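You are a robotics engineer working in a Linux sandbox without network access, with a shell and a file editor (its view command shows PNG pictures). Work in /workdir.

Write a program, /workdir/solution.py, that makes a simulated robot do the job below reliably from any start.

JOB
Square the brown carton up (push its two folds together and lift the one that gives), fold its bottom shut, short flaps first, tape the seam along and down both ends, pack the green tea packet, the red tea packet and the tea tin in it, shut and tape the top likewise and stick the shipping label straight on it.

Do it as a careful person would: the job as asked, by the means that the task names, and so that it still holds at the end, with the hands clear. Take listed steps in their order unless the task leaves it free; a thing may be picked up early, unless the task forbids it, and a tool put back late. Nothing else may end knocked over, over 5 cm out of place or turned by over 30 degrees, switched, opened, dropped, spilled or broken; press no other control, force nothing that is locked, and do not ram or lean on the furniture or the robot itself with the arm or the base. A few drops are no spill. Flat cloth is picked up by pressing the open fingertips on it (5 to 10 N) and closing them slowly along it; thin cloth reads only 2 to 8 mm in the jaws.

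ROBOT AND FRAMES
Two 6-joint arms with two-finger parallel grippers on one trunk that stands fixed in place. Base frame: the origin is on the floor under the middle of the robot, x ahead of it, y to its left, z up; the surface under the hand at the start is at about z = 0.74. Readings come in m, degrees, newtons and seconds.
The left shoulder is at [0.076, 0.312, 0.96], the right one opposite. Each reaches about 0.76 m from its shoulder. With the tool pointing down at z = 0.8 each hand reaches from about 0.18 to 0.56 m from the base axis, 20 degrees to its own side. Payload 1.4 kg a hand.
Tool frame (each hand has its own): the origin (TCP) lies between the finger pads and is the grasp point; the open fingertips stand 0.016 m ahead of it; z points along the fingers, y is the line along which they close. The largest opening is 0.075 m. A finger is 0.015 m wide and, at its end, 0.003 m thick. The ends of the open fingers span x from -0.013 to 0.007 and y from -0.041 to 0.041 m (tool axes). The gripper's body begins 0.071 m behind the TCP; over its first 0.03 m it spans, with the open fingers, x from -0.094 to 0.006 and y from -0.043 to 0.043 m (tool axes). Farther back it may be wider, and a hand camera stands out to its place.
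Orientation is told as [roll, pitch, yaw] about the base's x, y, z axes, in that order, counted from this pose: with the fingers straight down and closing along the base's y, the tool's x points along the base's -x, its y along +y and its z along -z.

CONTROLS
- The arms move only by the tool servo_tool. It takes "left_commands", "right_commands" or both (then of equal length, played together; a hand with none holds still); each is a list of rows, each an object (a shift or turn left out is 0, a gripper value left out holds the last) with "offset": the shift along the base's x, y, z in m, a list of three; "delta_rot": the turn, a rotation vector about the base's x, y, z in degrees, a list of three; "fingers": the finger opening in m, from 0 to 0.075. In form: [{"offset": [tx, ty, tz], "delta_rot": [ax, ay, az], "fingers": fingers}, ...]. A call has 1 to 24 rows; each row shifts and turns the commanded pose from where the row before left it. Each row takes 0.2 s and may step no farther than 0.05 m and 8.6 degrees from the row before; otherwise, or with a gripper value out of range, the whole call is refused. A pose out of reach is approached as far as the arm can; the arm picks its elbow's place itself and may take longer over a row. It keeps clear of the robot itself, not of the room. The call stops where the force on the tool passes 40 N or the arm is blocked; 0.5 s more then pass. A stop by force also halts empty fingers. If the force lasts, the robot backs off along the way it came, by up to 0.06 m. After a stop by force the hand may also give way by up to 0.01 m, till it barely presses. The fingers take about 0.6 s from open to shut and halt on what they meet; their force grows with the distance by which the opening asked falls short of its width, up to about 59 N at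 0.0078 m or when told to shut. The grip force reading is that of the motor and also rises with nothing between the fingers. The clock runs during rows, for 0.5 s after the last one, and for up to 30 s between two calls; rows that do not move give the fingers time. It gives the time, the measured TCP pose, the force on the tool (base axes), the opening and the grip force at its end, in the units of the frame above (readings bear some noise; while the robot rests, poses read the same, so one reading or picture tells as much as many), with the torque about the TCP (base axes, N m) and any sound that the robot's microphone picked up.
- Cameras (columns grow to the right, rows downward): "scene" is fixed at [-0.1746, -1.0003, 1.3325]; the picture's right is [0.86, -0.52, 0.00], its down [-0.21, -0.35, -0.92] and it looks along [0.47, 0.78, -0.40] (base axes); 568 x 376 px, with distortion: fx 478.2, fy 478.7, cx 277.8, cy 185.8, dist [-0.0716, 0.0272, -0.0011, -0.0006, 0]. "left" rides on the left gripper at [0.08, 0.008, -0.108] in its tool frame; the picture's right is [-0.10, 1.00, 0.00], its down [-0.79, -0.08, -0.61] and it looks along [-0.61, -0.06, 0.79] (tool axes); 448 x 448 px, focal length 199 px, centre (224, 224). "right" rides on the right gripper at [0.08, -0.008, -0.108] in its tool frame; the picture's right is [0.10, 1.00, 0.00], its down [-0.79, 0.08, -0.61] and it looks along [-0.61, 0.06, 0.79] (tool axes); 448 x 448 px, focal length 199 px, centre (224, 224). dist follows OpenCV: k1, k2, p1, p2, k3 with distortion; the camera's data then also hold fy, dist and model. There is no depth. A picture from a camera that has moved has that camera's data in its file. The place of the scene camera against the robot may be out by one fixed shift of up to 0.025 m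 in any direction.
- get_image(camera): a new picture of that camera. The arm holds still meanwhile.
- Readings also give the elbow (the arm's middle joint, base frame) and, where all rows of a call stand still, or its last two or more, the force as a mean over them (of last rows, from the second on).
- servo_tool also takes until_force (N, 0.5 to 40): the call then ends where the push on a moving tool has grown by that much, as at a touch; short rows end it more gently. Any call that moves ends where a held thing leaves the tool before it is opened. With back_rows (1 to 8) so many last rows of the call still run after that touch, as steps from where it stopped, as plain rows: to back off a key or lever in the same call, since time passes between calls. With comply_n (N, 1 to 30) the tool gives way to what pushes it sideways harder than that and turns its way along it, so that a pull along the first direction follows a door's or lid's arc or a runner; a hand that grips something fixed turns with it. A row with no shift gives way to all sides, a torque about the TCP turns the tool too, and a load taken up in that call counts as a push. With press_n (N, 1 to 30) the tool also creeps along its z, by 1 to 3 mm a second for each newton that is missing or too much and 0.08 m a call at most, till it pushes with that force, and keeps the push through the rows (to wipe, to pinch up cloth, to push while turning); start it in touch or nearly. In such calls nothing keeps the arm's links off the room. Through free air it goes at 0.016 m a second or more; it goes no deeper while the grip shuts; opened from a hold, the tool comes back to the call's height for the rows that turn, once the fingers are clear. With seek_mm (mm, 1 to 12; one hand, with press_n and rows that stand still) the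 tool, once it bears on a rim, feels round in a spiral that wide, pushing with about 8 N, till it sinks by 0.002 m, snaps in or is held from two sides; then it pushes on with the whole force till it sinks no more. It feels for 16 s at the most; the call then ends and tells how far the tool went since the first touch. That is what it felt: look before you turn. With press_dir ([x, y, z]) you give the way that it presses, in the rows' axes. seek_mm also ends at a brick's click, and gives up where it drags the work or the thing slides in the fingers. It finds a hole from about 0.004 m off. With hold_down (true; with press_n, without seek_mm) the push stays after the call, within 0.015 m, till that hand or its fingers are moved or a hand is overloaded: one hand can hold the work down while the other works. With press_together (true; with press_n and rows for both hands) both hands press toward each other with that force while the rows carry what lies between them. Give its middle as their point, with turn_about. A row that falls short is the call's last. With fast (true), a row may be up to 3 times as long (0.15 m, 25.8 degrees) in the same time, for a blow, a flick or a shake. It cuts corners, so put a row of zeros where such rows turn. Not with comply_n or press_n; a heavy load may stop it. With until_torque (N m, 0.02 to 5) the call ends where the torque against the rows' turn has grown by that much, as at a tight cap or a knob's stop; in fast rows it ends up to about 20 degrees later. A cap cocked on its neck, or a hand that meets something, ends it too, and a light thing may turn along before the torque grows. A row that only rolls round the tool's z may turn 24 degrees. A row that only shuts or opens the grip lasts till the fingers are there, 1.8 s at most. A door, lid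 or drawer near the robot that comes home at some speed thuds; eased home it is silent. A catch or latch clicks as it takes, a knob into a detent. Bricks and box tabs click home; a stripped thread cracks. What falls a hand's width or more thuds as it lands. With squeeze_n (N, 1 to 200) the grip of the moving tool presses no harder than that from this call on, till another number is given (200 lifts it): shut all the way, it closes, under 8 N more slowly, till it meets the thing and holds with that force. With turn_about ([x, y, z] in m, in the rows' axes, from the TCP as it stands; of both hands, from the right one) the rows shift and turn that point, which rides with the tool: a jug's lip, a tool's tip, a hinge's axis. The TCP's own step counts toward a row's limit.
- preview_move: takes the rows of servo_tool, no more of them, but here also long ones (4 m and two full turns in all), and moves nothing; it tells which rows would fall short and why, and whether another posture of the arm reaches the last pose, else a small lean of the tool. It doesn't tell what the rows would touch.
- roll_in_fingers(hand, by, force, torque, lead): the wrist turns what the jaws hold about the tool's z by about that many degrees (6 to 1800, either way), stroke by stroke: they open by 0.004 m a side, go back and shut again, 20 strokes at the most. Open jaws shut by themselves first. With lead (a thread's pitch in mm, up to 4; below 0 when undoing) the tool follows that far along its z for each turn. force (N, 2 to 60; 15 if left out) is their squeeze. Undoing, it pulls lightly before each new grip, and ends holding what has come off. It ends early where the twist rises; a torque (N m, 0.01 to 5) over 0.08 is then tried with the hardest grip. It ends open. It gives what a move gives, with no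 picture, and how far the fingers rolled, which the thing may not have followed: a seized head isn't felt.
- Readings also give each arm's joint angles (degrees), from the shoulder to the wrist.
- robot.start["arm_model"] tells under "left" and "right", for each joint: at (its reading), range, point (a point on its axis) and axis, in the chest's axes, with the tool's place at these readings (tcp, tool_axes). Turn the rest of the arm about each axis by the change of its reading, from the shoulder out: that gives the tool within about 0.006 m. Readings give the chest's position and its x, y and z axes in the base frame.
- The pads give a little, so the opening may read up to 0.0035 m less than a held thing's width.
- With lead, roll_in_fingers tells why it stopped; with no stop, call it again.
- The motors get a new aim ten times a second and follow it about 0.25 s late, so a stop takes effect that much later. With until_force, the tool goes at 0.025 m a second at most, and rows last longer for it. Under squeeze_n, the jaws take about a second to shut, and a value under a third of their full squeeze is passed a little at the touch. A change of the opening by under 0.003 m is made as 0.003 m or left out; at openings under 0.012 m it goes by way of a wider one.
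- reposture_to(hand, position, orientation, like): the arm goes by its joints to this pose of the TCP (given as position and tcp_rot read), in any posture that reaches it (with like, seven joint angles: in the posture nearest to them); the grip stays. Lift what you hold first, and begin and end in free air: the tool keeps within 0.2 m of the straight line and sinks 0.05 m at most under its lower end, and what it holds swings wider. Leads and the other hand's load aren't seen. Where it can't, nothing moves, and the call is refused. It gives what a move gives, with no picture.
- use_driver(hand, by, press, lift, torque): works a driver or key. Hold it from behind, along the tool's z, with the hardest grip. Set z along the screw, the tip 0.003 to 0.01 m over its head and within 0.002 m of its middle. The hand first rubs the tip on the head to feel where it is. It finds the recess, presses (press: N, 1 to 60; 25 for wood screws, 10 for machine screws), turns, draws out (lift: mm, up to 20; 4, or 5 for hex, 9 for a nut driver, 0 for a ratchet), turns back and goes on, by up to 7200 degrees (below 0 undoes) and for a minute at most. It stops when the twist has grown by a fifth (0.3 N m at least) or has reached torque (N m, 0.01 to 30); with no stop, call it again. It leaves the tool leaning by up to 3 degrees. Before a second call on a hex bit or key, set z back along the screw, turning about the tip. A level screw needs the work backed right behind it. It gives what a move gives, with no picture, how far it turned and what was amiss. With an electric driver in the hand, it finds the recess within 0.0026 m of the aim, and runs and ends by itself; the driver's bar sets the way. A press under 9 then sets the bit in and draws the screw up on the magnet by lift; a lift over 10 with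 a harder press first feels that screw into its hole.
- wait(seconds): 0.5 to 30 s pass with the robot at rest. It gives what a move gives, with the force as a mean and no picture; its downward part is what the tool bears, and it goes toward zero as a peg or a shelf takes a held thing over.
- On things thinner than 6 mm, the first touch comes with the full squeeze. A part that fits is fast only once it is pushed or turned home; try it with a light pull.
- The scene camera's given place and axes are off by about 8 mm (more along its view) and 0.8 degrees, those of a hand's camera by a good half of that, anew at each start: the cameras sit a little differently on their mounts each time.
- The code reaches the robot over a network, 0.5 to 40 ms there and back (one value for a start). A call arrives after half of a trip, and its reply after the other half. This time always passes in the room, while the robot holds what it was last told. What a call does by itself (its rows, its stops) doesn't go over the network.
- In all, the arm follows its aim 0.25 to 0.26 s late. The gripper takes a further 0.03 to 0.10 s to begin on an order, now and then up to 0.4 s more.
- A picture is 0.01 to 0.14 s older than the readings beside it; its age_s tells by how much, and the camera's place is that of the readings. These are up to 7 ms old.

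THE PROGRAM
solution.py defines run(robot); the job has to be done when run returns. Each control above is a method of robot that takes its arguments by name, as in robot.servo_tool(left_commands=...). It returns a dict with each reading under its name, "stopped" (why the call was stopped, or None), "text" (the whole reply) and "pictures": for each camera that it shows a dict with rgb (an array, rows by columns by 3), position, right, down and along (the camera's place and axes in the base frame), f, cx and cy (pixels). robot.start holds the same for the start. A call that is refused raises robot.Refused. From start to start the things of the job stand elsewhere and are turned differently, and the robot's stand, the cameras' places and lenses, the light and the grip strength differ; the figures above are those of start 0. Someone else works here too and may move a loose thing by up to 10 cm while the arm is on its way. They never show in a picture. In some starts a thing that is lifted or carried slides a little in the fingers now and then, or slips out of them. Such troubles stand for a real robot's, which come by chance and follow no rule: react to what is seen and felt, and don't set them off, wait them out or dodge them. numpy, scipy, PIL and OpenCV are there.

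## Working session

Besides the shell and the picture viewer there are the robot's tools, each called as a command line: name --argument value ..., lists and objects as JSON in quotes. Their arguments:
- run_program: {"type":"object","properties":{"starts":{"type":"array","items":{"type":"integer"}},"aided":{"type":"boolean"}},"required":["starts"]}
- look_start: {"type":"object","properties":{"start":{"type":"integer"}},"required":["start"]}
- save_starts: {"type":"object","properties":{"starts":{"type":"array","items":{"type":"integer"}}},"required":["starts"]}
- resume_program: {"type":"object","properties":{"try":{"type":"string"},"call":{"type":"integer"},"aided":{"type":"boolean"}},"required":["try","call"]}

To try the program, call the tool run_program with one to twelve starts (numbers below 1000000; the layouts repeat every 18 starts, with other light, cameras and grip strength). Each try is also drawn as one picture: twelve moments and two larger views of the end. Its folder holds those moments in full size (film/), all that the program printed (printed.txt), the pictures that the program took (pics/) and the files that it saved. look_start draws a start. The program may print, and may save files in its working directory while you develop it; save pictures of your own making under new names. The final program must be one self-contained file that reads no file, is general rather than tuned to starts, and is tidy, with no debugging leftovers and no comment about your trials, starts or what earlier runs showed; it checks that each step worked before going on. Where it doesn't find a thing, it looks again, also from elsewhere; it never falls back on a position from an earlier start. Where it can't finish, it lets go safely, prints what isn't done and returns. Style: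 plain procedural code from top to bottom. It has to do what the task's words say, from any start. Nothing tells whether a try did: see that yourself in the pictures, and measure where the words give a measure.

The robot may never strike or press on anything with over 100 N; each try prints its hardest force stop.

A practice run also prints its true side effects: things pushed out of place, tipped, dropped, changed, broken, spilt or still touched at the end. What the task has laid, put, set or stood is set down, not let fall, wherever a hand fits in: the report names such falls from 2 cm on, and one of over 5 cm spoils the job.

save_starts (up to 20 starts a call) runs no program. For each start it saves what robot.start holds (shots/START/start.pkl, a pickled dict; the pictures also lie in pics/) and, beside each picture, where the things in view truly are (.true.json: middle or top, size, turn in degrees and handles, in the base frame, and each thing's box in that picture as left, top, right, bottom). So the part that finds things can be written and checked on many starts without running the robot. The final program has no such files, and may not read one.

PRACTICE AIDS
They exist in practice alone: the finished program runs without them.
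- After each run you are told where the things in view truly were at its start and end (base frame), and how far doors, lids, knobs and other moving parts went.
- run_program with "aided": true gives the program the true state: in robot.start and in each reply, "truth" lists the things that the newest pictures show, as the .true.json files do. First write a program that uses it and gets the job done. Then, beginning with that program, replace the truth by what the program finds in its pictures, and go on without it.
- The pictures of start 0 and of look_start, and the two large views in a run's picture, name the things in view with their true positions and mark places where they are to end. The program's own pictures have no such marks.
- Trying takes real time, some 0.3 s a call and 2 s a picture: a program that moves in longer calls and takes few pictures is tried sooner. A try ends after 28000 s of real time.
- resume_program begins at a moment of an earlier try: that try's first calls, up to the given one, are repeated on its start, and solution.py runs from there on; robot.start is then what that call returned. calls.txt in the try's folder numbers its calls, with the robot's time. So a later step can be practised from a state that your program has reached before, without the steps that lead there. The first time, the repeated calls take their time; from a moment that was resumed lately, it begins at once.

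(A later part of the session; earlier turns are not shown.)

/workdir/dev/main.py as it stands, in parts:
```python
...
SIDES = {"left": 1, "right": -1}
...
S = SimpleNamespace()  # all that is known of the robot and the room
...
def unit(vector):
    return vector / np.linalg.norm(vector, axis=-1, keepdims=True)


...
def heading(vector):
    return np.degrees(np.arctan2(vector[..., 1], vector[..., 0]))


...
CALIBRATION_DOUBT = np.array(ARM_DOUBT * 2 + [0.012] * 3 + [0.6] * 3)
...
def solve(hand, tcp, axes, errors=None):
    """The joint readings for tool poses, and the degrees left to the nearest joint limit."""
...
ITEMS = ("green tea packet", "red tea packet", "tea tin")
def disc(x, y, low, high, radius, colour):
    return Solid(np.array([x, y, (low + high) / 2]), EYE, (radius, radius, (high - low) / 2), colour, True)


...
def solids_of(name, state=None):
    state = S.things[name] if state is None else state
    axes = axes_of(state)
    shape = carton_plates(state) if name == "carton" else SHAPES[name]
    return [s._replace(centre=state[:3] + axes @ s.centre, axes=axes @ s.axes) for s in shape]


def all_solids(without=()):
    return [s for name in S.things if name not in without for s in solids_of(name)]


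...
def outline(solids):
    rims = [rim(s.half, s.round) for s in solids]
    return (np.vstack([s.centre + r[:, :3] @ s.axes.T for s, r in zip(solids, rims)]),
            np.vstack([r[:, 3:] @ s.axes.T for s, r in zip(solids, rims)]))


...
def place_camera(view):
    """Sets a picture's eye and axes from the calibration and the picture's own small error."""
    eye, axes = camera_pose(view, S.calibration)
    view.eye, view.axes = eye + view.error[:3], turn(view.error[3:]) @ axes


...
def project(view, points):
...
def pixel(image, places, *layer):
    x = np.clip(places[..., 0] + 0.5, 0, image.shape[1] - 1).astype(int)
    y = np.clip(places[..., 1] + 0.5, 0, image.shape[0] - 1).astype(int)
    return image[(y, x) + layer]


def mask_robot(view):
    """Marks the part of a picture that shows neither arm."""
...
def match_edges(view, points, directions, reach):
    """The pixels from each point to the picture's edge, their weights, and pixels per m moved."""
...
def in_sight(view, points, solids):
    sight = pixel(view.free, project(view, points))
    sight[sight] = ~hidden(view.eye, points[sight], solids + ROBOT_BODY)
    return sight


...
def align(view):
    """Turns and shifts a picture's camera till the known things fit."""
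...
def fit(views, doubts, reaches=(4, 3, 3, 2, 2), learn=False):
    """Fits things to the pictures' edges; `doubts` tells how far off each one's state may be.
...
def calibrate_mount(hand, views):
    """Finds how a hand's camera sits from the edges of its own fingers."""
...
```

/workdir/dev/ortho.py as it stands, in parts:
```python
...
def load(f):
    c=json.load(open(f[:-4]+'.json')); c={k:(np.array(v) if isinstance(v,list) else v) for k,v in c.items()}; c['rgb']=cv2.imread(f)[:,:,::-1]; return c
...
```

View /workdir/pics/a.png

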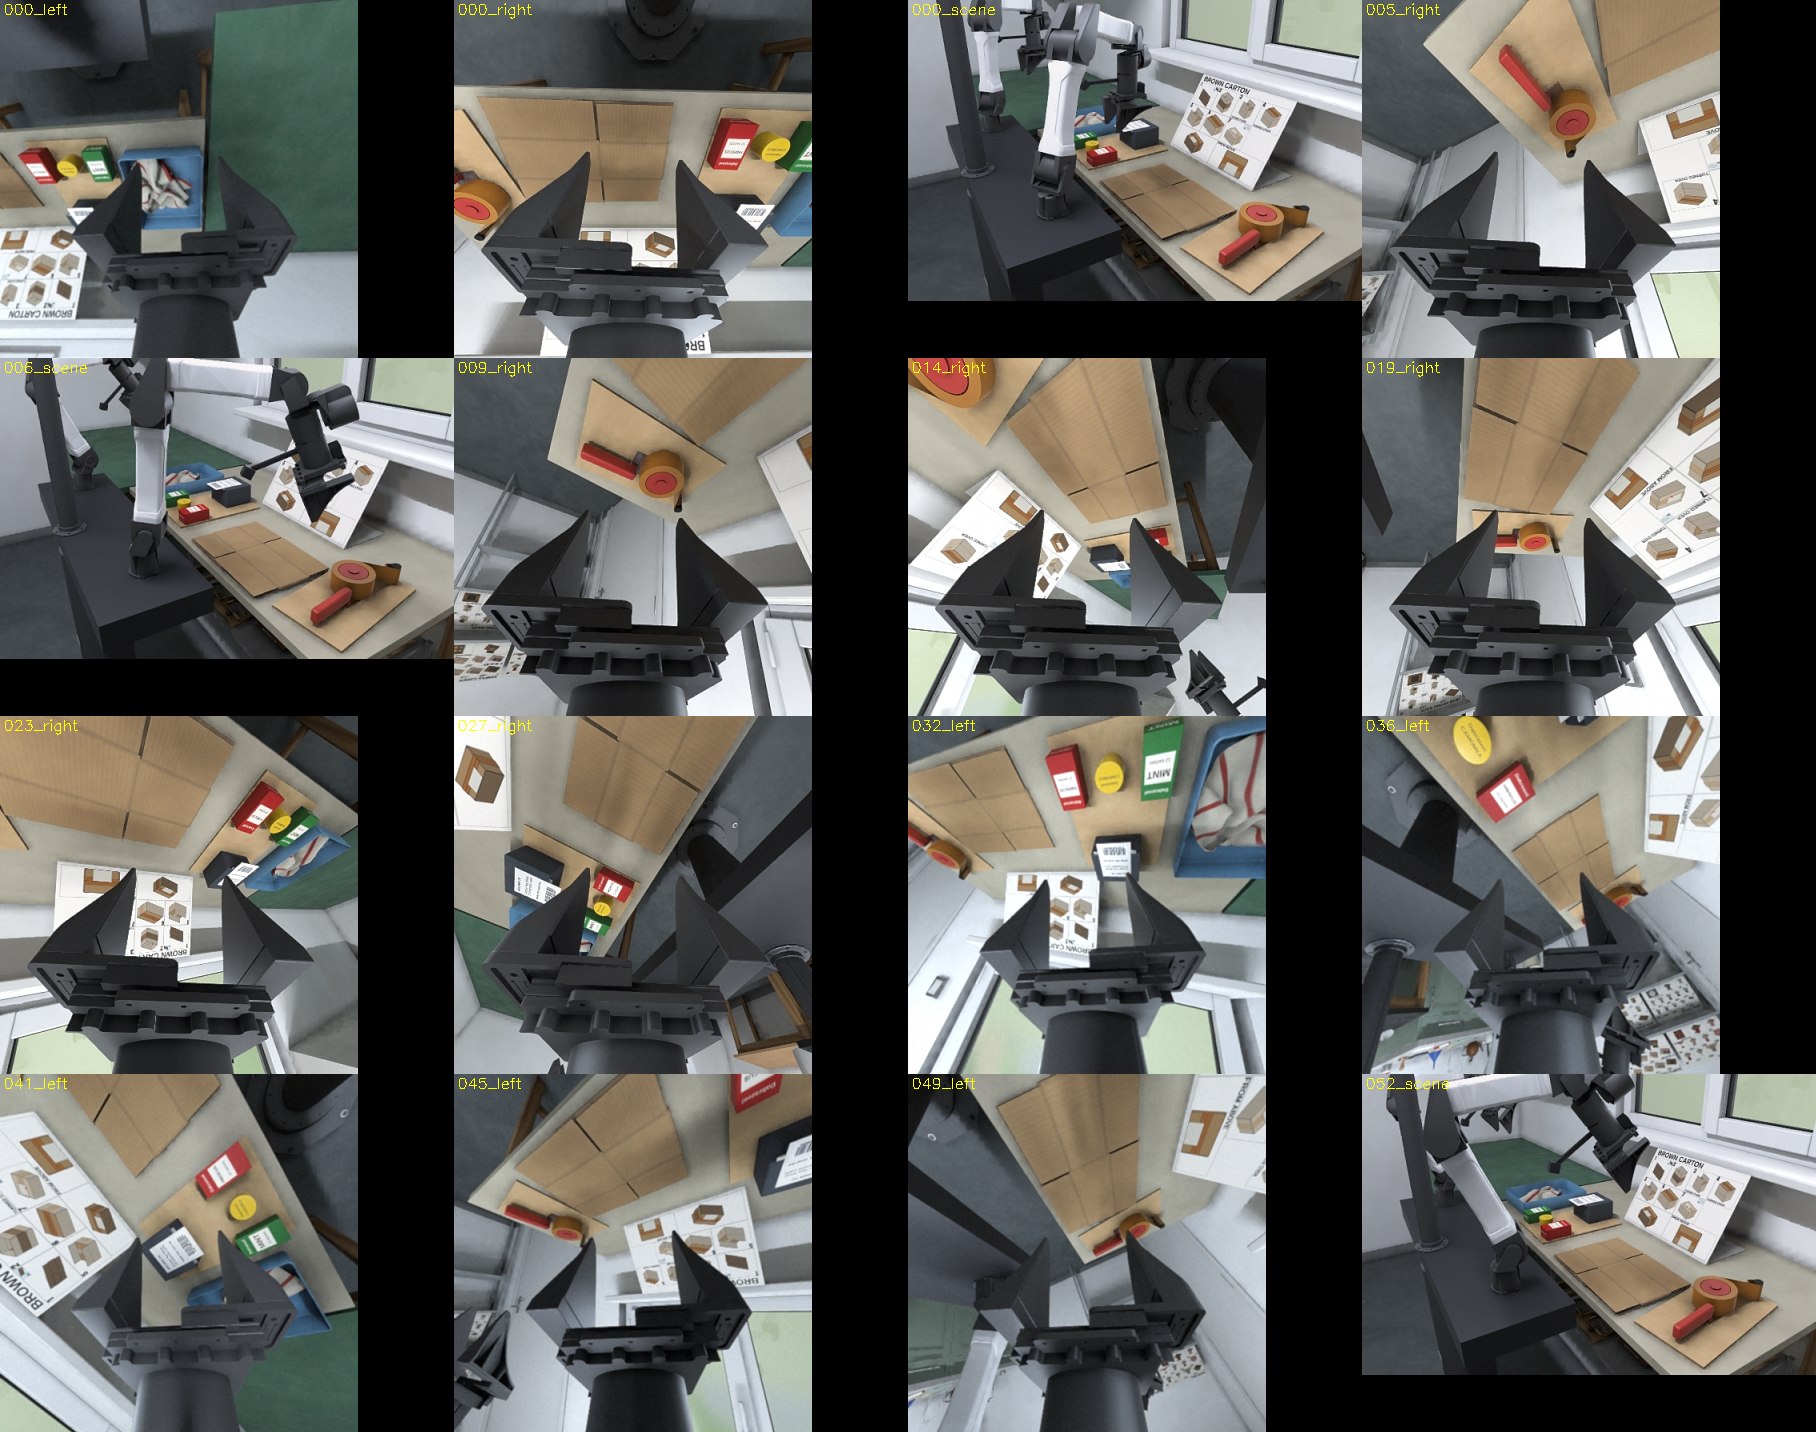

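```bash
cd /workdir; python3 - <<'E'
import pickle,sys
sys.path.insert(0,'dev'); import main
for st in (0,9):
    D=pickle.load(open(f'runs/046_start{st}/survey.pkl','rb'))
    for k,t in D['truth'].items():
        if 'flap' in k or ('wall' in k and k!='left wall'): continue
        print(k,{a:b for a,b in t.items() if a not in('name','box')})
    print()
E
sed -n 1,200p dev/vis.py | grep -n "def " ; ls /tmp/t1*.py; cat /tmp/t13.py | head -60
```

```text
brown carton {'centre': [0.43, -0.141, 0.742], 'size': [0.21, 0.101, 0.004], 'yaw': -91.0, 'tilt': 0, 'foot_top_z': [0.74, 0.743]}
tea packet {'centre': [0.376, 0.084, 0.768], 'size': [0.052, 0.095, 0.04], 'yaw': -91.0, 'tilt': 0, 'foot_top_z': [0.748, 0.788]}
inside {'top': [0.385, -0.141, 0.818], 'size': [0.198, 0.138], 'yaw': -91.0}
tea tin {'centre': [0.378, 0.165, 0.768], 'size': [0.05, 0.05, 0.041], 'yaw': -91.0, 'tilt': 0, 'foot_top_z': [0.748, 0.789]}
shipping label {'centre': [0.548, 0.162, 0.823], 'size': [0.076, 0.114, 0.0], 'yaw': -91.0, 'tilt': 0, 'foot_top_z': [0.822, 0.824]}
left wall {'centre': [0.43, -0.111, 0.748], 'moves': 'turns', 'axis': [-1.0, 0.02, 0.0], 'pivot': [0.429, -0.186, 0.749], 'now': 2.0, 'shut_open': [90.0, 0.0]}
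red tape gun {'centre': [0.499, -0.506, 0.777], 'size': [0.307, 0.125, 0.058], 'yaw': 9.0, 'tilt': 0, 'foot_top_z': [0.748, 0.806], 'handles': [[0.409, -0.537, 0.777]]}
parts board {'centre': [0.478, 0.163, 0.744], 'size': [0.22, 0.33, 0.008], 'yaw': -91.0, 'tilt': 0, 'foot_top_z': [0.74, 0.748]}
tea towel {'centre': [0.479, 0.396, 0.768], 'corners': [[0.355, 0.401, 0.78], [0.42, 0.314, 0.767], [0.587, 0.453, 0.745], [0.562, 0.489, 0.754]], 'top_z': 0.815, 'own_corners': [[0.487, 0.495, 0.749], [0.587, 0.453, 0.745], [0.543, 0.396, 0.775], [0.363, 0.404, 0.745]], 'lies_open': 0.17}
washing tub {'centre': [0.496, 0.415, 0.77], 'size': [0.21, 0.29, 0.06], 'yaw': -90.0, 'tilt': 0, 'foot_top_z': [0.74, 0.8]}
label feeder {'centre': [0.574, 0.162, 0.785], 'size': [0.12, 0.118, 0.075], 'yaw': -91.0, 'tilt': 0, 'foot_top_z': [0.748, 0.823]}

tea packet {'centre': [0.628, 0.116, 0.768], 'size': [0.052, 0.095, 0.04], 'yaw': 82.0, 'tilt': 0, 'foot_top_z': [0.748, 0.788]}
inside {'top': [0.449, -0.223, 0.818], 'size': [0.198, 0.138], 'yaw': -85.0}
tea tin {'centre': [0.617, 0.036, 0.768], 'size': [0.05, 0.05, 0.041], 'yaw': 82.0, 'tilt': 0, 'foot_top_z': [0.748, 0.789]}
shipping label {'centre': [0.449, 0.06, 0.823], 'size': [0.076, 0.114, 0.0], 'yaw': 82.0, 'tilt': 0, 'foot_top_z': [0.822, 0.824]}
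left wall {'centre': [0.491, -0.19, 0.748], 'moves': 'turns', 'axis': [-1.0, -0.09, 0.0], 'pivot': [0.498, -0.264, 0.749], 'now': 2.0, 'shut_open': [90.0, 0.0]}
tea towel {'centre': [0.529, 0.296, 0.768], 'corners': [[0.405, 0.301, 0.78], [0.47, 0.214, 0.767], [0.637, 0.352, 0.745], [0.612, 0.389, 0.754]], 'top_z': 0.815, 'own_corners': [[0.537, 0.395, 0.749], [0.637, 0.352, 0.745], [0.593, 0.296, 0.775], [0.413, 0.304, 0.745]], 'lies_open': 0.17}
label feeder {'centre': [0.423, 0.063, 0.785], 'size': [0.12, 0.118, 0.075], 'yaw': 82.0, 'tilt': 0, 'foot_top_z': [0.748, 0.823]}
red tape gun {'centre': [0.533, -0.599, 0.777], 'size': [0.307, 0.125, 0.058], 'yaw': 7.0, 'tilt': 0, 'foot_top_z': [0.748, 0.806], 'handles': [[0.442, -0.628, 0.777]]}
parts board {'centre': [0.518, 0.05, 0.744], 'size': [0.22, 0.33, 0.008], 'yaw': 82.0, 'tilt': 0, 'foot_top_z': [0.74, 0.748]}
brown carton {'centre': [0.494, -0.22, 0.742], 'size': [0.21, 0.101, 0.004], 'yaw': -85.0, 'tilt': 0, 'foot_top_z': [0.74, 0.743]}
washing tub {'centre': [0.546, 0.315, 0.77], 'size': [0.21, 0.29, 0.06], 'yaw': -90.0, 'tilt': 0, 'foot_top_z': [0.74, 0.8]}

5:def view(pic):
11:def project(v,P,p=None,R=None):
17:def sample(im,px):
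19:def edges(boxes,step=0.008):
30:def place(boxes,E):
33:def hidden(eye,P,boxes,eps=0.0004):
40:def free(v,px):
44:def seen(v,boxes,E):
49:def profile(v,px,n,r):
53:def match(v,px,n,r):
59:def fitcam(v,boxes):
75:def draw(v,boxes,k=2):
80:def truth_boxes(T):
86:def flat_boxes(T):
93:def carton_boxes(c,R,th,flaps):
/tmp/t1.py
/tmp/t10.py
/tmp/t11.py
/tmp/t12.py
/tmp/t13.py
/tmp/t14.py
import sys; sys.path.insert(0,'/workdir/dev')
from vis import *
from scipy.optimize import least_squares
V={st:view(pickle.load(open(f'shots/{st}/start.pkl','rb'))['pictures']['scene']) for st in (0,12,3,8)}
O={0:(0,0),12:(909,0),3:(0,602),8:(909,602)}
px=lambda st,u:(np.array(u)-O[st])/1.6
for obs in ({0:(428,457),12:(1295,396),3:(355,969)},{0:(198,538),12:(1088,433),3:(213,985)},{0:(426,505),12:(1293,444),3:(355,1003)}):
    r=least_squares(lambda P:np.concatenate([project(V[s],P)-px(s,u) for s,u in obs.items()]),[0.1,-0.4,0.85]); print(r.x,r.fun.round(1))
def onplane(st,u,z=0.74): return least_squares(lambda P:project(V[st],np.r_[P,z])-px(st,u),[0.5,-0.2]).x
for st,U in {0:[(526,289),(690,380),(640,601),(400,400)],12:[(1448,341),(1604,414),(1420,590),(1300,420)],3:[(519,941),(617,1005),(462,1130),(340,905)],8:[(1457,822),(1640,1015),(1145,775),(1465,1200)]}.items(): print(st,[onplane(st,u).round(3) for u in U])
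for st,(u,foot) in {0:((779,202),(690,380)),12:((1693,234),(1604,414)),8:((1800,915),(1640,1015))}.items():
    F=onplane(st,foot); print(F,least_squares(lambda P:project(V[st],np.array([P[0],F[1],P[1]]))-px(st,u),[0.7,1.0]).x)
```

```bash
cd /workdir; cat > dev/see.py <<'E'
import sys,glob,json,pickle,time,numpy as np,cv2; sys.path.insert(0,'/workdir/dev')
import main as M
from main import *
np.set_printoptions(precision=4,suppress=True,linewidth=220)
def load(st,run='046'):
    f=sorted(glob.glob(f'/workdir/runs/{run}*_start{st}/survey.pkl'))[-1]
    D=pickle.load(open(f,'rb')); vars(S).update(D['S'])
    S.calibration, S.information = np.zeros(40), np.diag(CALIBRATION_DOUBT ** -2); S.things={}
    for v in D['views']: v.maps={}; v.error=np.zeros(6); place_camera(v); mask_robot(v)
    return D['views'],D['truth']
def truth_things(T):
    c=lambda k:np.array(T[k]['centre']); out={}
    tin=c('tea tin'); lab=c('shipping label'); u=unit((lab-tin)*[1,1,0]); yaw=heading(u); l=np.cross(Z,u)
    st=lambda p,z,y:np.array([p[0],p[1],z,0,0,y])
    out['tea tin']=st(tin,.748,0); out['green tea packet']=st(tin+.081*l,.748,yaw); out['red tea packet']=st(tin-.081*l,.748,yaw)
    out['feeder']=st(tin+.196*u,.748,yaw); out['label']=st(lab,.823,yaw); out['tea board']=st(tin+.1*u,.74,yaw)
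    if 'red tape gun' in T:
        g=T['red tape gun']; out['tape gun']=st(g['handles'][0],.748,g['yaw']+2)
    a=unit(c('left wall')-c('right wall')); ya=heading(a); m=(c('left wall')+c('right wall'))/2
    out['carton']=np.r_[m[:2],.746,90,0,ya,2,np.zeros(8)]
    return out
def draw(v,k=2,crop=None,names=None):
    im=cv2.resize(v.rgb[...,::-1],None,fx=k,fy=k,interpolation=cv2.INTER_CUBIC).copy(); sol=all_solids()
    for n in names or S.things:
        P,_=outline(solids_of(n)); P=P[in_sight(v,P,sol)]
        for u in project(v,P): cv2.circle(im,(int((u[0]+.5)*k),int((u[1]+.5)*k)),1,(255,255,0) if n!='carton' else (255,0,0),-1)
    if crop is not None:
        P,r=crop; u=(project(v,P)+.5)*k; R=r*v.lens['f']/np.linalg.norm(P-v.eye)*k
        im=cv2.warpAffine(im,np.array([[200/R,0,200-u[0]*200/R],[0,200/R,200-u[1]*200/R]]),(400,400),flags=cv2.INTER_AREA)
    elif v.camera!='scene': im=im[:290*k]
    return im
def sheet(ims,cols,f='/workdir/pics/a.png',sc=1):
    H=max(i.shape[0] for i in ims);W=max(i.shape[1] for i in ims); rows=(len(ims)+cols-1)//cols
    Mm=np.zeros((rows*H,cols*W,3),np.uint8)
    for k,i in enumerate(ims): Mm[k//cols*H:k//cols*H+i.shape[0],k%cols*W:k%cols*W+i.shape[1]]=i
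    cv2.imwrite(f,cv2.resize(Mm,None,fx=sc,fy=sc,interpolation=cv2.INTER_AREA))
E
cat > /tmp/t15.py <<'E'
import sys; sys.path.insert(0,'/workdir/dev')
from see import *
ims=[]
for st in (0,7):
    V,T=load(st); TT=truth_things(T); S.things={k:v.copy() for k,v in TT.items()}
    t=time.time()
    for h in SIDES: calibrate_mount(h,[v for v in V if v.camera==h])
    print(time.time()-t,S.calibration[11:17],S.calibration[28:34])
    D={n:np.r_[[0.001,0.001],0,0,0,0.5,np.zeros(len(s)-6)] for n,s in S.things.items() if n in ('carton',)+ITEMS}
    for v in V: align(v)
    print(time.time()-t)
    print(fit(V,D,(6,4,3,3,2,2),learn=True)[0],time.time()-t)
    print(S.calibration); print([np.abs(v.error[3:]).max().round(2) for v in V])
    for n,r in (('tape gun',0.2),('feeder',0.12)):
        P=S.things[n][:3]+(0.1*X if n=='tape gun' else 0.04*Z)
        W=sorted([v for v in V if pixel(v.free,project(v,P))],key=lambda v:np.linalg.norm(P-v.eye)/v.lens['f'])[:4]
        ims+=[draw(v,5,(P,r)) for v in W]
sheet(ims,4)
E
python3 /tmp/t15.py
```

```text
0.07600784301757812 [ 0.0045  0.0007 -0.0061  0.0048  0.0002  0.0315] [-0.0063 -0.0003  0.0072 -0.0057  0.0932  0.0006]
4.534570693969727
{'tea tin': np.float64(0.6295222198922663), 'green tea packet': np.float64(0.7382022816911865), 'red tea packet': np.float64(0.6326275513739037), 'carton': np.float64(0.4595626805374448)} 4.979238033294678
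[ 0.307   0.9178 -0.5715  0.7881 -0.3238 -0.6153 -0.0001  0.0028  0.0023  0.5472 -0.5349  0.0041  0.0005 -0.0061 -0.0158  0.044   0.0394 -1.2194  0.0952  0.0615  1.8155  1.9482  3.9265  0.0072 -0.0025 -0.0001 -0.0328
  0.0293 -0.0069 -0.0003  0.0072 -0.1439  0.2687 -0.0102  0.0086 -0.0104 -0.0009  0.1299  0.0997  0.073 ]
[np.float64(0.32), np.float64(0.12), np.float64(0.14), np.float64(0.0), np.float64(0.11), np.float64(0.19), np.float64(0.28), np.float64(0.22), np.float64(0.11), np.float64(0.39), np.float64(0.34), np.float64(0.34), np.float64(0.25), np.float64(0.08), np.float64(0.0)]
0.060646772384643555 [ 0.0004 -0.0003  0.0032 -0.1129 -0.018   0.0722] [ 0.0009  0.0042  0.0065  0.0109 -0.0991 -0.0415]
3.9653000831604004
{'tea tin': np.float64(0.6136399556003954), 'green tea packet': np.float64(0.6831577197640183), 'red tea packet': np.float64(0.5532349953735951), 'carton': np.float64(0.4675737321582121)} 4.453185319900513
[-0.7425 -0.0056 -0.4177 -0.2076  1.4848  1.535  -0.     -0.0016  0.0002  0.376  -0.2853  0.0008 -0.0001  0.0031 -0.1504 -0.1047  0.0572  0.5431 -0.334   0.1462  0.3606 -1.0784 -0.6124  0.0022  0.0011 -0.0019  0.1669
 -0.0646  0.0002  0.0042  0.0066 -0.097  -0.0904 -0.1347  0.0163  0.0024 -0.      0.5115 -0.4186 -0.765 ]
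[np.float64(0.14), np.float64(0.18), np.float64(0.15), np.float64(0.0), np.float64(0.08), np.float64(0.27), np.float64(0.12), np.float64(0.18), np.float64(0.25), np.float64(0.21), np.float64(0.34), np.float64(0.36), np.float64(0.05), np.float64(0.13), np.float64(0.0)]
```

View /workdir/pics/a.png

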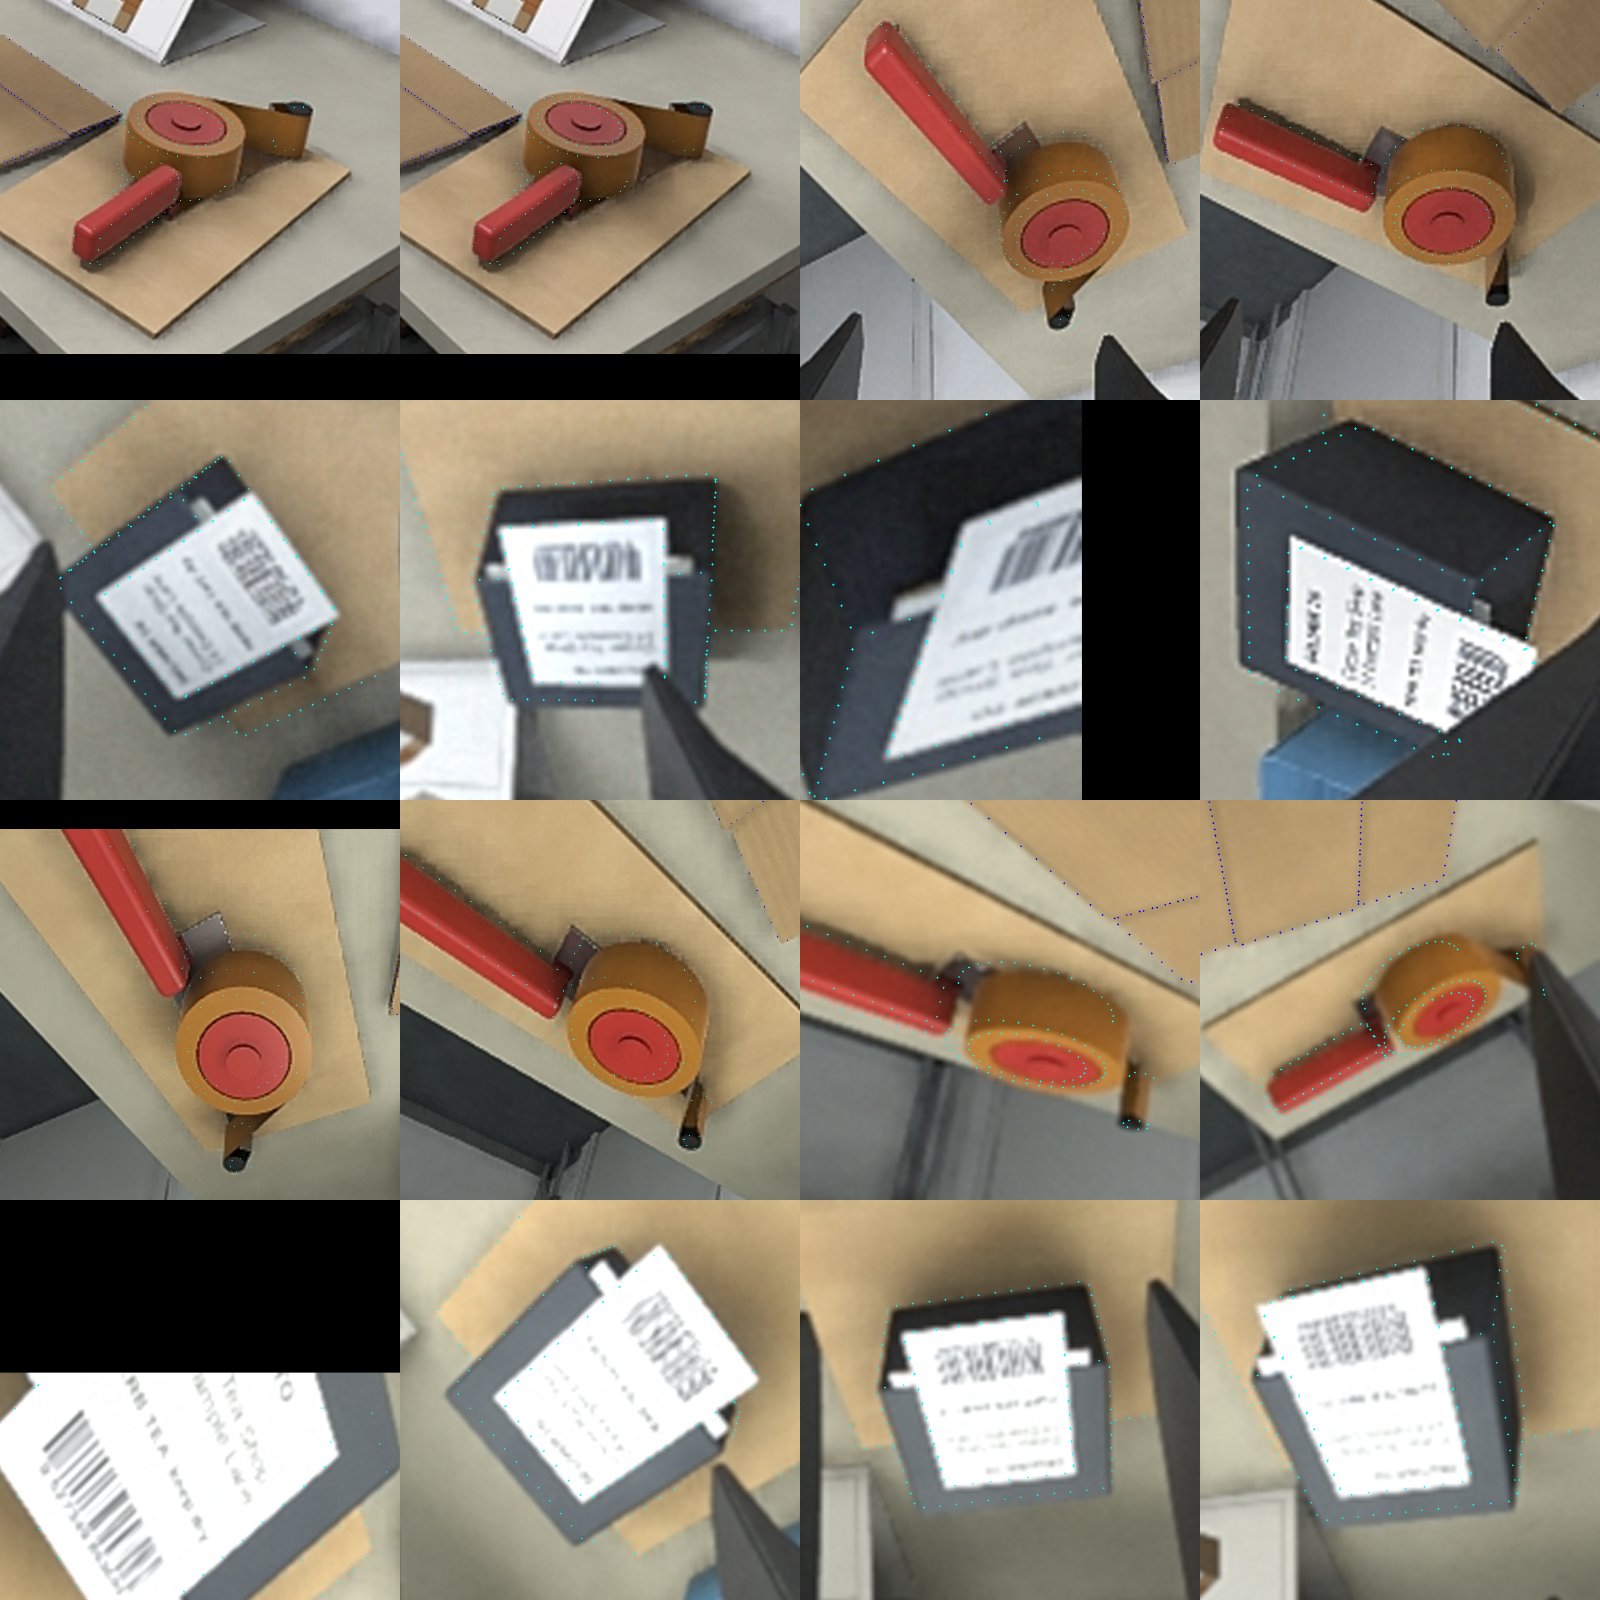

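```bash
cd /workdir; cat > /tmp/t16.py <<'E'
import sys; sys.path.insert(0,'/workdir/dev')
from see import *
import copy
data=[]
for st in (0,4,7,9):
    V,T=load(st); TT=truth_things(T); S.things={k:v.copy() for k,v in TT.items()}
    for h in SIDES: calibrate_mount(h,[v for v in V if v.camera==h])
    D={n:np.r_[[0.0005,0.0005],0,0,0,0.4,np.zeros(len(s)-6)] for n,s in S.things.items() if n in ('carton','label','tea board')+ITEMS}
    D['tape gun']=np.array([0.0005,0.0005,0,0,0,1])
    for v in V: align(v)
    f=fit(V,D,(6,4,3,3,2,2),learn=True)[0]
    print(st,{k:round(x,2) for k,x in f.items()},S.things['tape gun']-TT['tape gun'],T['red tape gun']['yaw'])
    data.append((V,{k:v.copy() for k,v in S.things.items()}))
def gun(p): return [box((p[0],p[1],p[2]),(p[3],p[4],p[5]),'red'),disc(p[6],p[7],p[8],p[9],p[10],'tape'),disc(p[6],p[7],0.05,p[11],p[12],'red'),disc(p[13],p[14],p[15],p[16],p[17],None)]
def one(p): return [box(p[:3],p[3:])]
def tin(p): return [disc(0,0,0,p[0],p[1],None)]
def flat(p):
    M.LENGTH,M.WIDTH,M.FLAP,M.LONG_HINGE,M.SHORT_HINGE=p
for name,fn,p in (('tape gun',gun,[-0.06,-0.0125,0.011,0.06,0.0125,0.047,0.118,0.024,0.005,0.053,0.052,0.055,0.038,0.2355,-0.034,0.005,0.055,0.011]),('feeder',one,[-0.05,-0.06,0,0.059,0.06,0.074]),('label',one,[-0.057,-0.038,-0.0005,0.057,0.038,0.0005]),('red tea packet',one,[-0.0475,-0.026,0,0.0475,0.026,0.04]),('green tea packet',one,[-0.0475,-0.026,0,0.0475,0.026,0.04]),('tea tin',tin,[0.041,0.025]),('tea board',one,[-0.165,-0.11,0,0.165,0.11,0.008]),('carton',flat,[.21,.15,.075,.0505,.047])):
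    p=np.array(p,float)+1.234e-5; p0=p.copy()
    def out(q):
        r=fn(q)
        if r: SHAPES[name]=r
        return outline(solids_of(name))
    for reach in (4,3,2,2,2):
        A=np.eye(len(p))/0.004**2; b=A@(p0-p)
        for V,th in data:
            S.things=th; J=np.stack([(out(p+1e-7*e)[0]-out(p)[0])/1e-7 for e in np.eye(len(p))],-1); P,Dr=out(p); sol=all_solids()
            for v in V:
                s=in_sight(v,P,sol)
                if not s.any(): continue
                m,w,sl=match_edges(v,P[s],Dr[s],reach); R=np.einsum('ni,nik->nk',sl,J[s]); A+=R.T@(w[:,None]*R); b+=R.T@(w*m)
        p=p+np.linalg.solve(A,b)
    print(name,p*1000,np.sqrt(np.diag(np.linalg.inv(A))).round(4)*1000); out(p)
E
python3 /tmp/t16.py; grep -n "ROLLER\|^TG\|def gunR" -A1 dev/lib.py | head -30
```

```text
0 {'tea tin': np.float64(0.63), 'green tea packet': np.float64(0.72), 'red tea packet': np.float64(0.64), 'label': np.float64(0.61), 'tea board': np.float64(0.78), 'carton': np.float64(0.45), 'tape gun': np.float64(0.5)} [ 0.0022  0.0029  0.      0.      0.     -1.9713] 9.0
4 {'tea tin': np.float64(0.65), 'green tea packet': np.float64(0.66), 'red tea packet': np.float64(0.63), 'label': np.float64(0.59), 'tea board': np.float64(0.72), 'carton': np.float64(0.5), 'tape gun': np.float64(0.49)} [ 0.0021  0.0009  0.      0.      0.     -1.6431] 1.0
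7 {'tea tin': np.float64(0.63), 'green tea packet': np.float64(0.68), 'red tea packet': np.float64(0.57), 'label': np.float64(0.6), 'tea board': np.float64(0.75), 'carton': np.float64(0.46), 'tape gun': np.float64(0.49)} [ 0.0025 -0.      0.      0.      0.      0.5042] 0.0
9 {'tea tin': np.float64(0.64), 'green tea packet': np.float64(0.69), 'red tea packet': np.float64(0.62), 'label': np.float64(0.74), 'tea board': np.float64(0.75), 'carton': np.float64(0.51), 'tape gun': np.float64(0.5)} [ 0.0026  0.0016  0.      0.      0.     -1.148 ] 7.0
124:TG=rv([0,-TH,0])@rot([0,0,180])     # tool axes in gun frame
125:ROLLER=np.array([0.189,-0.049,0.004])
126:def gunR(psi,al):
127-    t=rv([0,0,psi])@[1,0,0]; Z=np.array([0,0,1.]); a=np.radians(al)
--
131:    Rg=gunR(psi,al); return (np.array(P,float)-Rg@ROLLER,Rg@TG)
132-def rollerpos():
133:    p,R=pose('right'); return p+R@TG.T@ROLLER
134-def gunstate():
--
152:    return loadedat('right',P-Rg@ROLLER,Rg@TG,F,P)
153-X,Y,Z=np.eye(3)Traceback (most recent call last):
  File "/tmp/t16.py", line 28, in <module>
    S.things=th; J=np.stack([(out(p+1e-7*e)[0]-out(p)[0])/1e-7 for e in np.eye(len(p))],-1); P,Dr=out(p); sol=all_solids()
                              ~~~~~~~~~~~~~~~~^~~~~~~~~~
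ValueError: operands could not be broadcast together with shapes (202,3) (206,3) 
```

```bash
cd /workdir; sed -i 's/p=np.array(p,float)+1.234e-5/p=np.array(p,float)*1.00037/' /tmp/t16.py; python3 /tmp/t16.py | tail -8; sed -n 120,215p dev/lib.py
```

```text
tape gun [-63.6021  -9.666    9.2292  59.3759  10.8487  43.9681 120.0552  24.2371   6.5275  53.1592  53.2345  54.5941  36.8866 234.5199 -37.3967  -1.946   53.8943   6.5244] [0.3 0.2 0.3 0.3 0.2 0.2 0.1 0.1 0.2 0.1 0.1 0.1 0.1 1.2 0.9 1.2 0.8 0.7]
feeder [-49.1761 -60.0178   2.0445  57.1424  58.2078  72.9702] [0.1 0.1 0.2 0.1 0.1 0.1]
label [-57.7122 -39.0618   0.0344  58.0116  38.9442   0.6976] [0.1 0.1 0.1 0.1 0.1 0.1]
red tea packet [-47.1272 -25.6668   1.5817  46.8095  25.7     39.357 ] [0.1 0.1 0.2 0.1 0.1 0.1]
green tea packet [-47.1053 -25.7472   1.6355  47.269   25.8967  39.3763] [0.1 0.1 0.2 0.1 0.1 0.1]
tea tin [40.6399 24.9614] [0.2 0.1]
tea board [-164.9184 -109.8613   -0.0139  164.7563  109.8034    7.5788] [0.1 0.1 0.1 0.1 0.1 0.1]
carton [210.0563 150.3458  75.9292  49.9682  45.7333] [0.1 0.1 0.1 0.1 0.1]
def look(h,P,d,x=None,dist=0.16):
    """tool pose whose camera sees P in its free view, looking along d"""
    R=frame(d,x=x); return (np.asarray(P,float)-R@np.array([0.045,0,dist-0.108]),R)
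TH=22
TG=rv([0,-TH,0])@rot([0,0,180])     # tool axes in gun frame
ROLLER=np.array([0.189,-0.049,0.004])
def gunR(psi,al):
    t=rv([0,0,psi])@[1,0,0]; Z=np.array([0,0,1.]); a=np.radians(al)
    x=-t*np.cos(a)-Z*np.sin(a); y=-t*np.sin(a)+Z*np.cos(a)
    return np.column_stack([x,y,np.cross(x,y)])
def gun(P,psi,al):
    Rg=gunR(psi,al); return (np.array(P,float)-Rg@ROLLER,Rg@TG)
def rollerpos():
    p,R=pose('right'); return p+R@TG.T@ROLLER
def gunstate():
    Rg=pose('right')[1]@TG.T; T=G.truth.get('red tape gun',{})
    return f"roller={rollerpos().round(4)} al={np.degrees(np.arctan2(-Rg[2,0],Rg[2,1])):.1f} lean={np.degrees(np.arcsin(Rg[2,2])):.1f} F={force('right')} T={T.get('centre')},{T.get('tilt')}"

def jpath(h,*T,start=None):
    """waypoints along straight lines in joint space"""
    q0=ik(h,*(start or G.cmd[h])); out=[]
    for t in T:
        q1=ik(h,np.array(t[0],float),t[1]); n=max(1,int(np.ceil(np.abs(q1-q0).max()/7)))
        out+=[fk(h,q0+(q1-q0)*(k+1)/n)[:2]+((t[2],) if len(t)>2 else ()) for k in range(n)]
        q0=q1
    return out
def loadedat(h,p,R,F,P):
    q=ik(h,p,R); J=fk(h,q)[2]; F=np.asarray(F,float)
    dq=J.T@np.r_[F,np.cross(P-p,F)]/KQ
    return fk(h,q+np.degrees(dq))[:2]
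def gunF(P,psi,al,F=(0,0,0),lean=0):
    Rg=rv(lean*(rv([0,0,psi])@[1,0,0]))@gunR(psi,al); P=np.array(P,float)
    return loadedat('right',P-Rg@ROLLER,Rg@TG,F,P)
X,Y,Z=np.eye(3)
def body_points(th):
    """carton frame (a=left, n=front->back, up); origin at the front wall's inner face centre"""
    t=np.radians(th); d=0.15*np.array([-np.cos(t),np.sin(t),0]); A=np.array([.105,0,0]); B=-A; U=np.array([0,0,1.])
    mids=dict(front=0*A,right=B+d/2,back=d,left=A+d/2); out={}
    nrm=dict(front=-Y,back=Y,right=np.array([-np.sin(t),-np.cos(t),0]),left=np.array([np.sin(t),np.cos(t),0]))
    for k,m in mids.items():
        out[(k+' wall' if k!='front' else 'brown carton','centre')]=m+0.0017*nrm[k]
        hz=0.0505 if k in('front','back') else 0.047
        out[(k+' top flap','pivot')]=m+0.0017*nrm[k]+hz*U; out[(k+' bottom flap','pivot')]=m+0.0017*nrm[k]-hz*U
    out[('right wall','pivot')]=B; out[('back wall','pivot')]=B+d; out[('left wall','pivot')]=A+d
    return out
def true_box():
    """centre, axes (a,n,up), wall angle"""
    T=G.truth
    th=T['left wall']['now'] if 'left wall' in T else T['right wall']['now'] if 'right wall' in T else 180-T['back wall']['now']
    M=body_points(th); ks=[k for k in M if k[0] in T]
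    P=np.array([M[k] for k in ks]); Q=np.array([T[k[0]][k[1]] for k in ks])
    R=Rot.align_vectors(Q-Q.mean(0),P-P.mean(0))[0].as_matrix(); o=Q.mean(0)-R@P.mean(0)
    return o+R@(M[('back wall','centre')]-[0,0.0017,0])/2,R,th
def boxnote(tag=''):
    try:
        c,R,th=true_box(); note(tag,'box',c.round(3),'yaw %.0f'%np.degrees(np.arctan2(-R[0,0],R[1,0])),'up',R[:,2].round(2) if abs(R[2,2])<0.9995 else '',' '.join(f"{''.join(w[0] for w in k.split())}={t['now']:.0f}" for k,t in sorted(G.truth.items()) if 'flap' in k and abs(t['now'])>0.7),'th',th)
    except Exception as e: note(tag,'box?',e)
def hands(tag=''): note(tag,brief('left'),brief('right'))
def pause(s): take(G.robot.wait(seconds=s)); G.n+=1
def push(h,P,R,F,g=None):
    p,Rc=loaded(h,np.array(P,float)-0.016*R[:,2],R,F); return (p,Rc,g)
```

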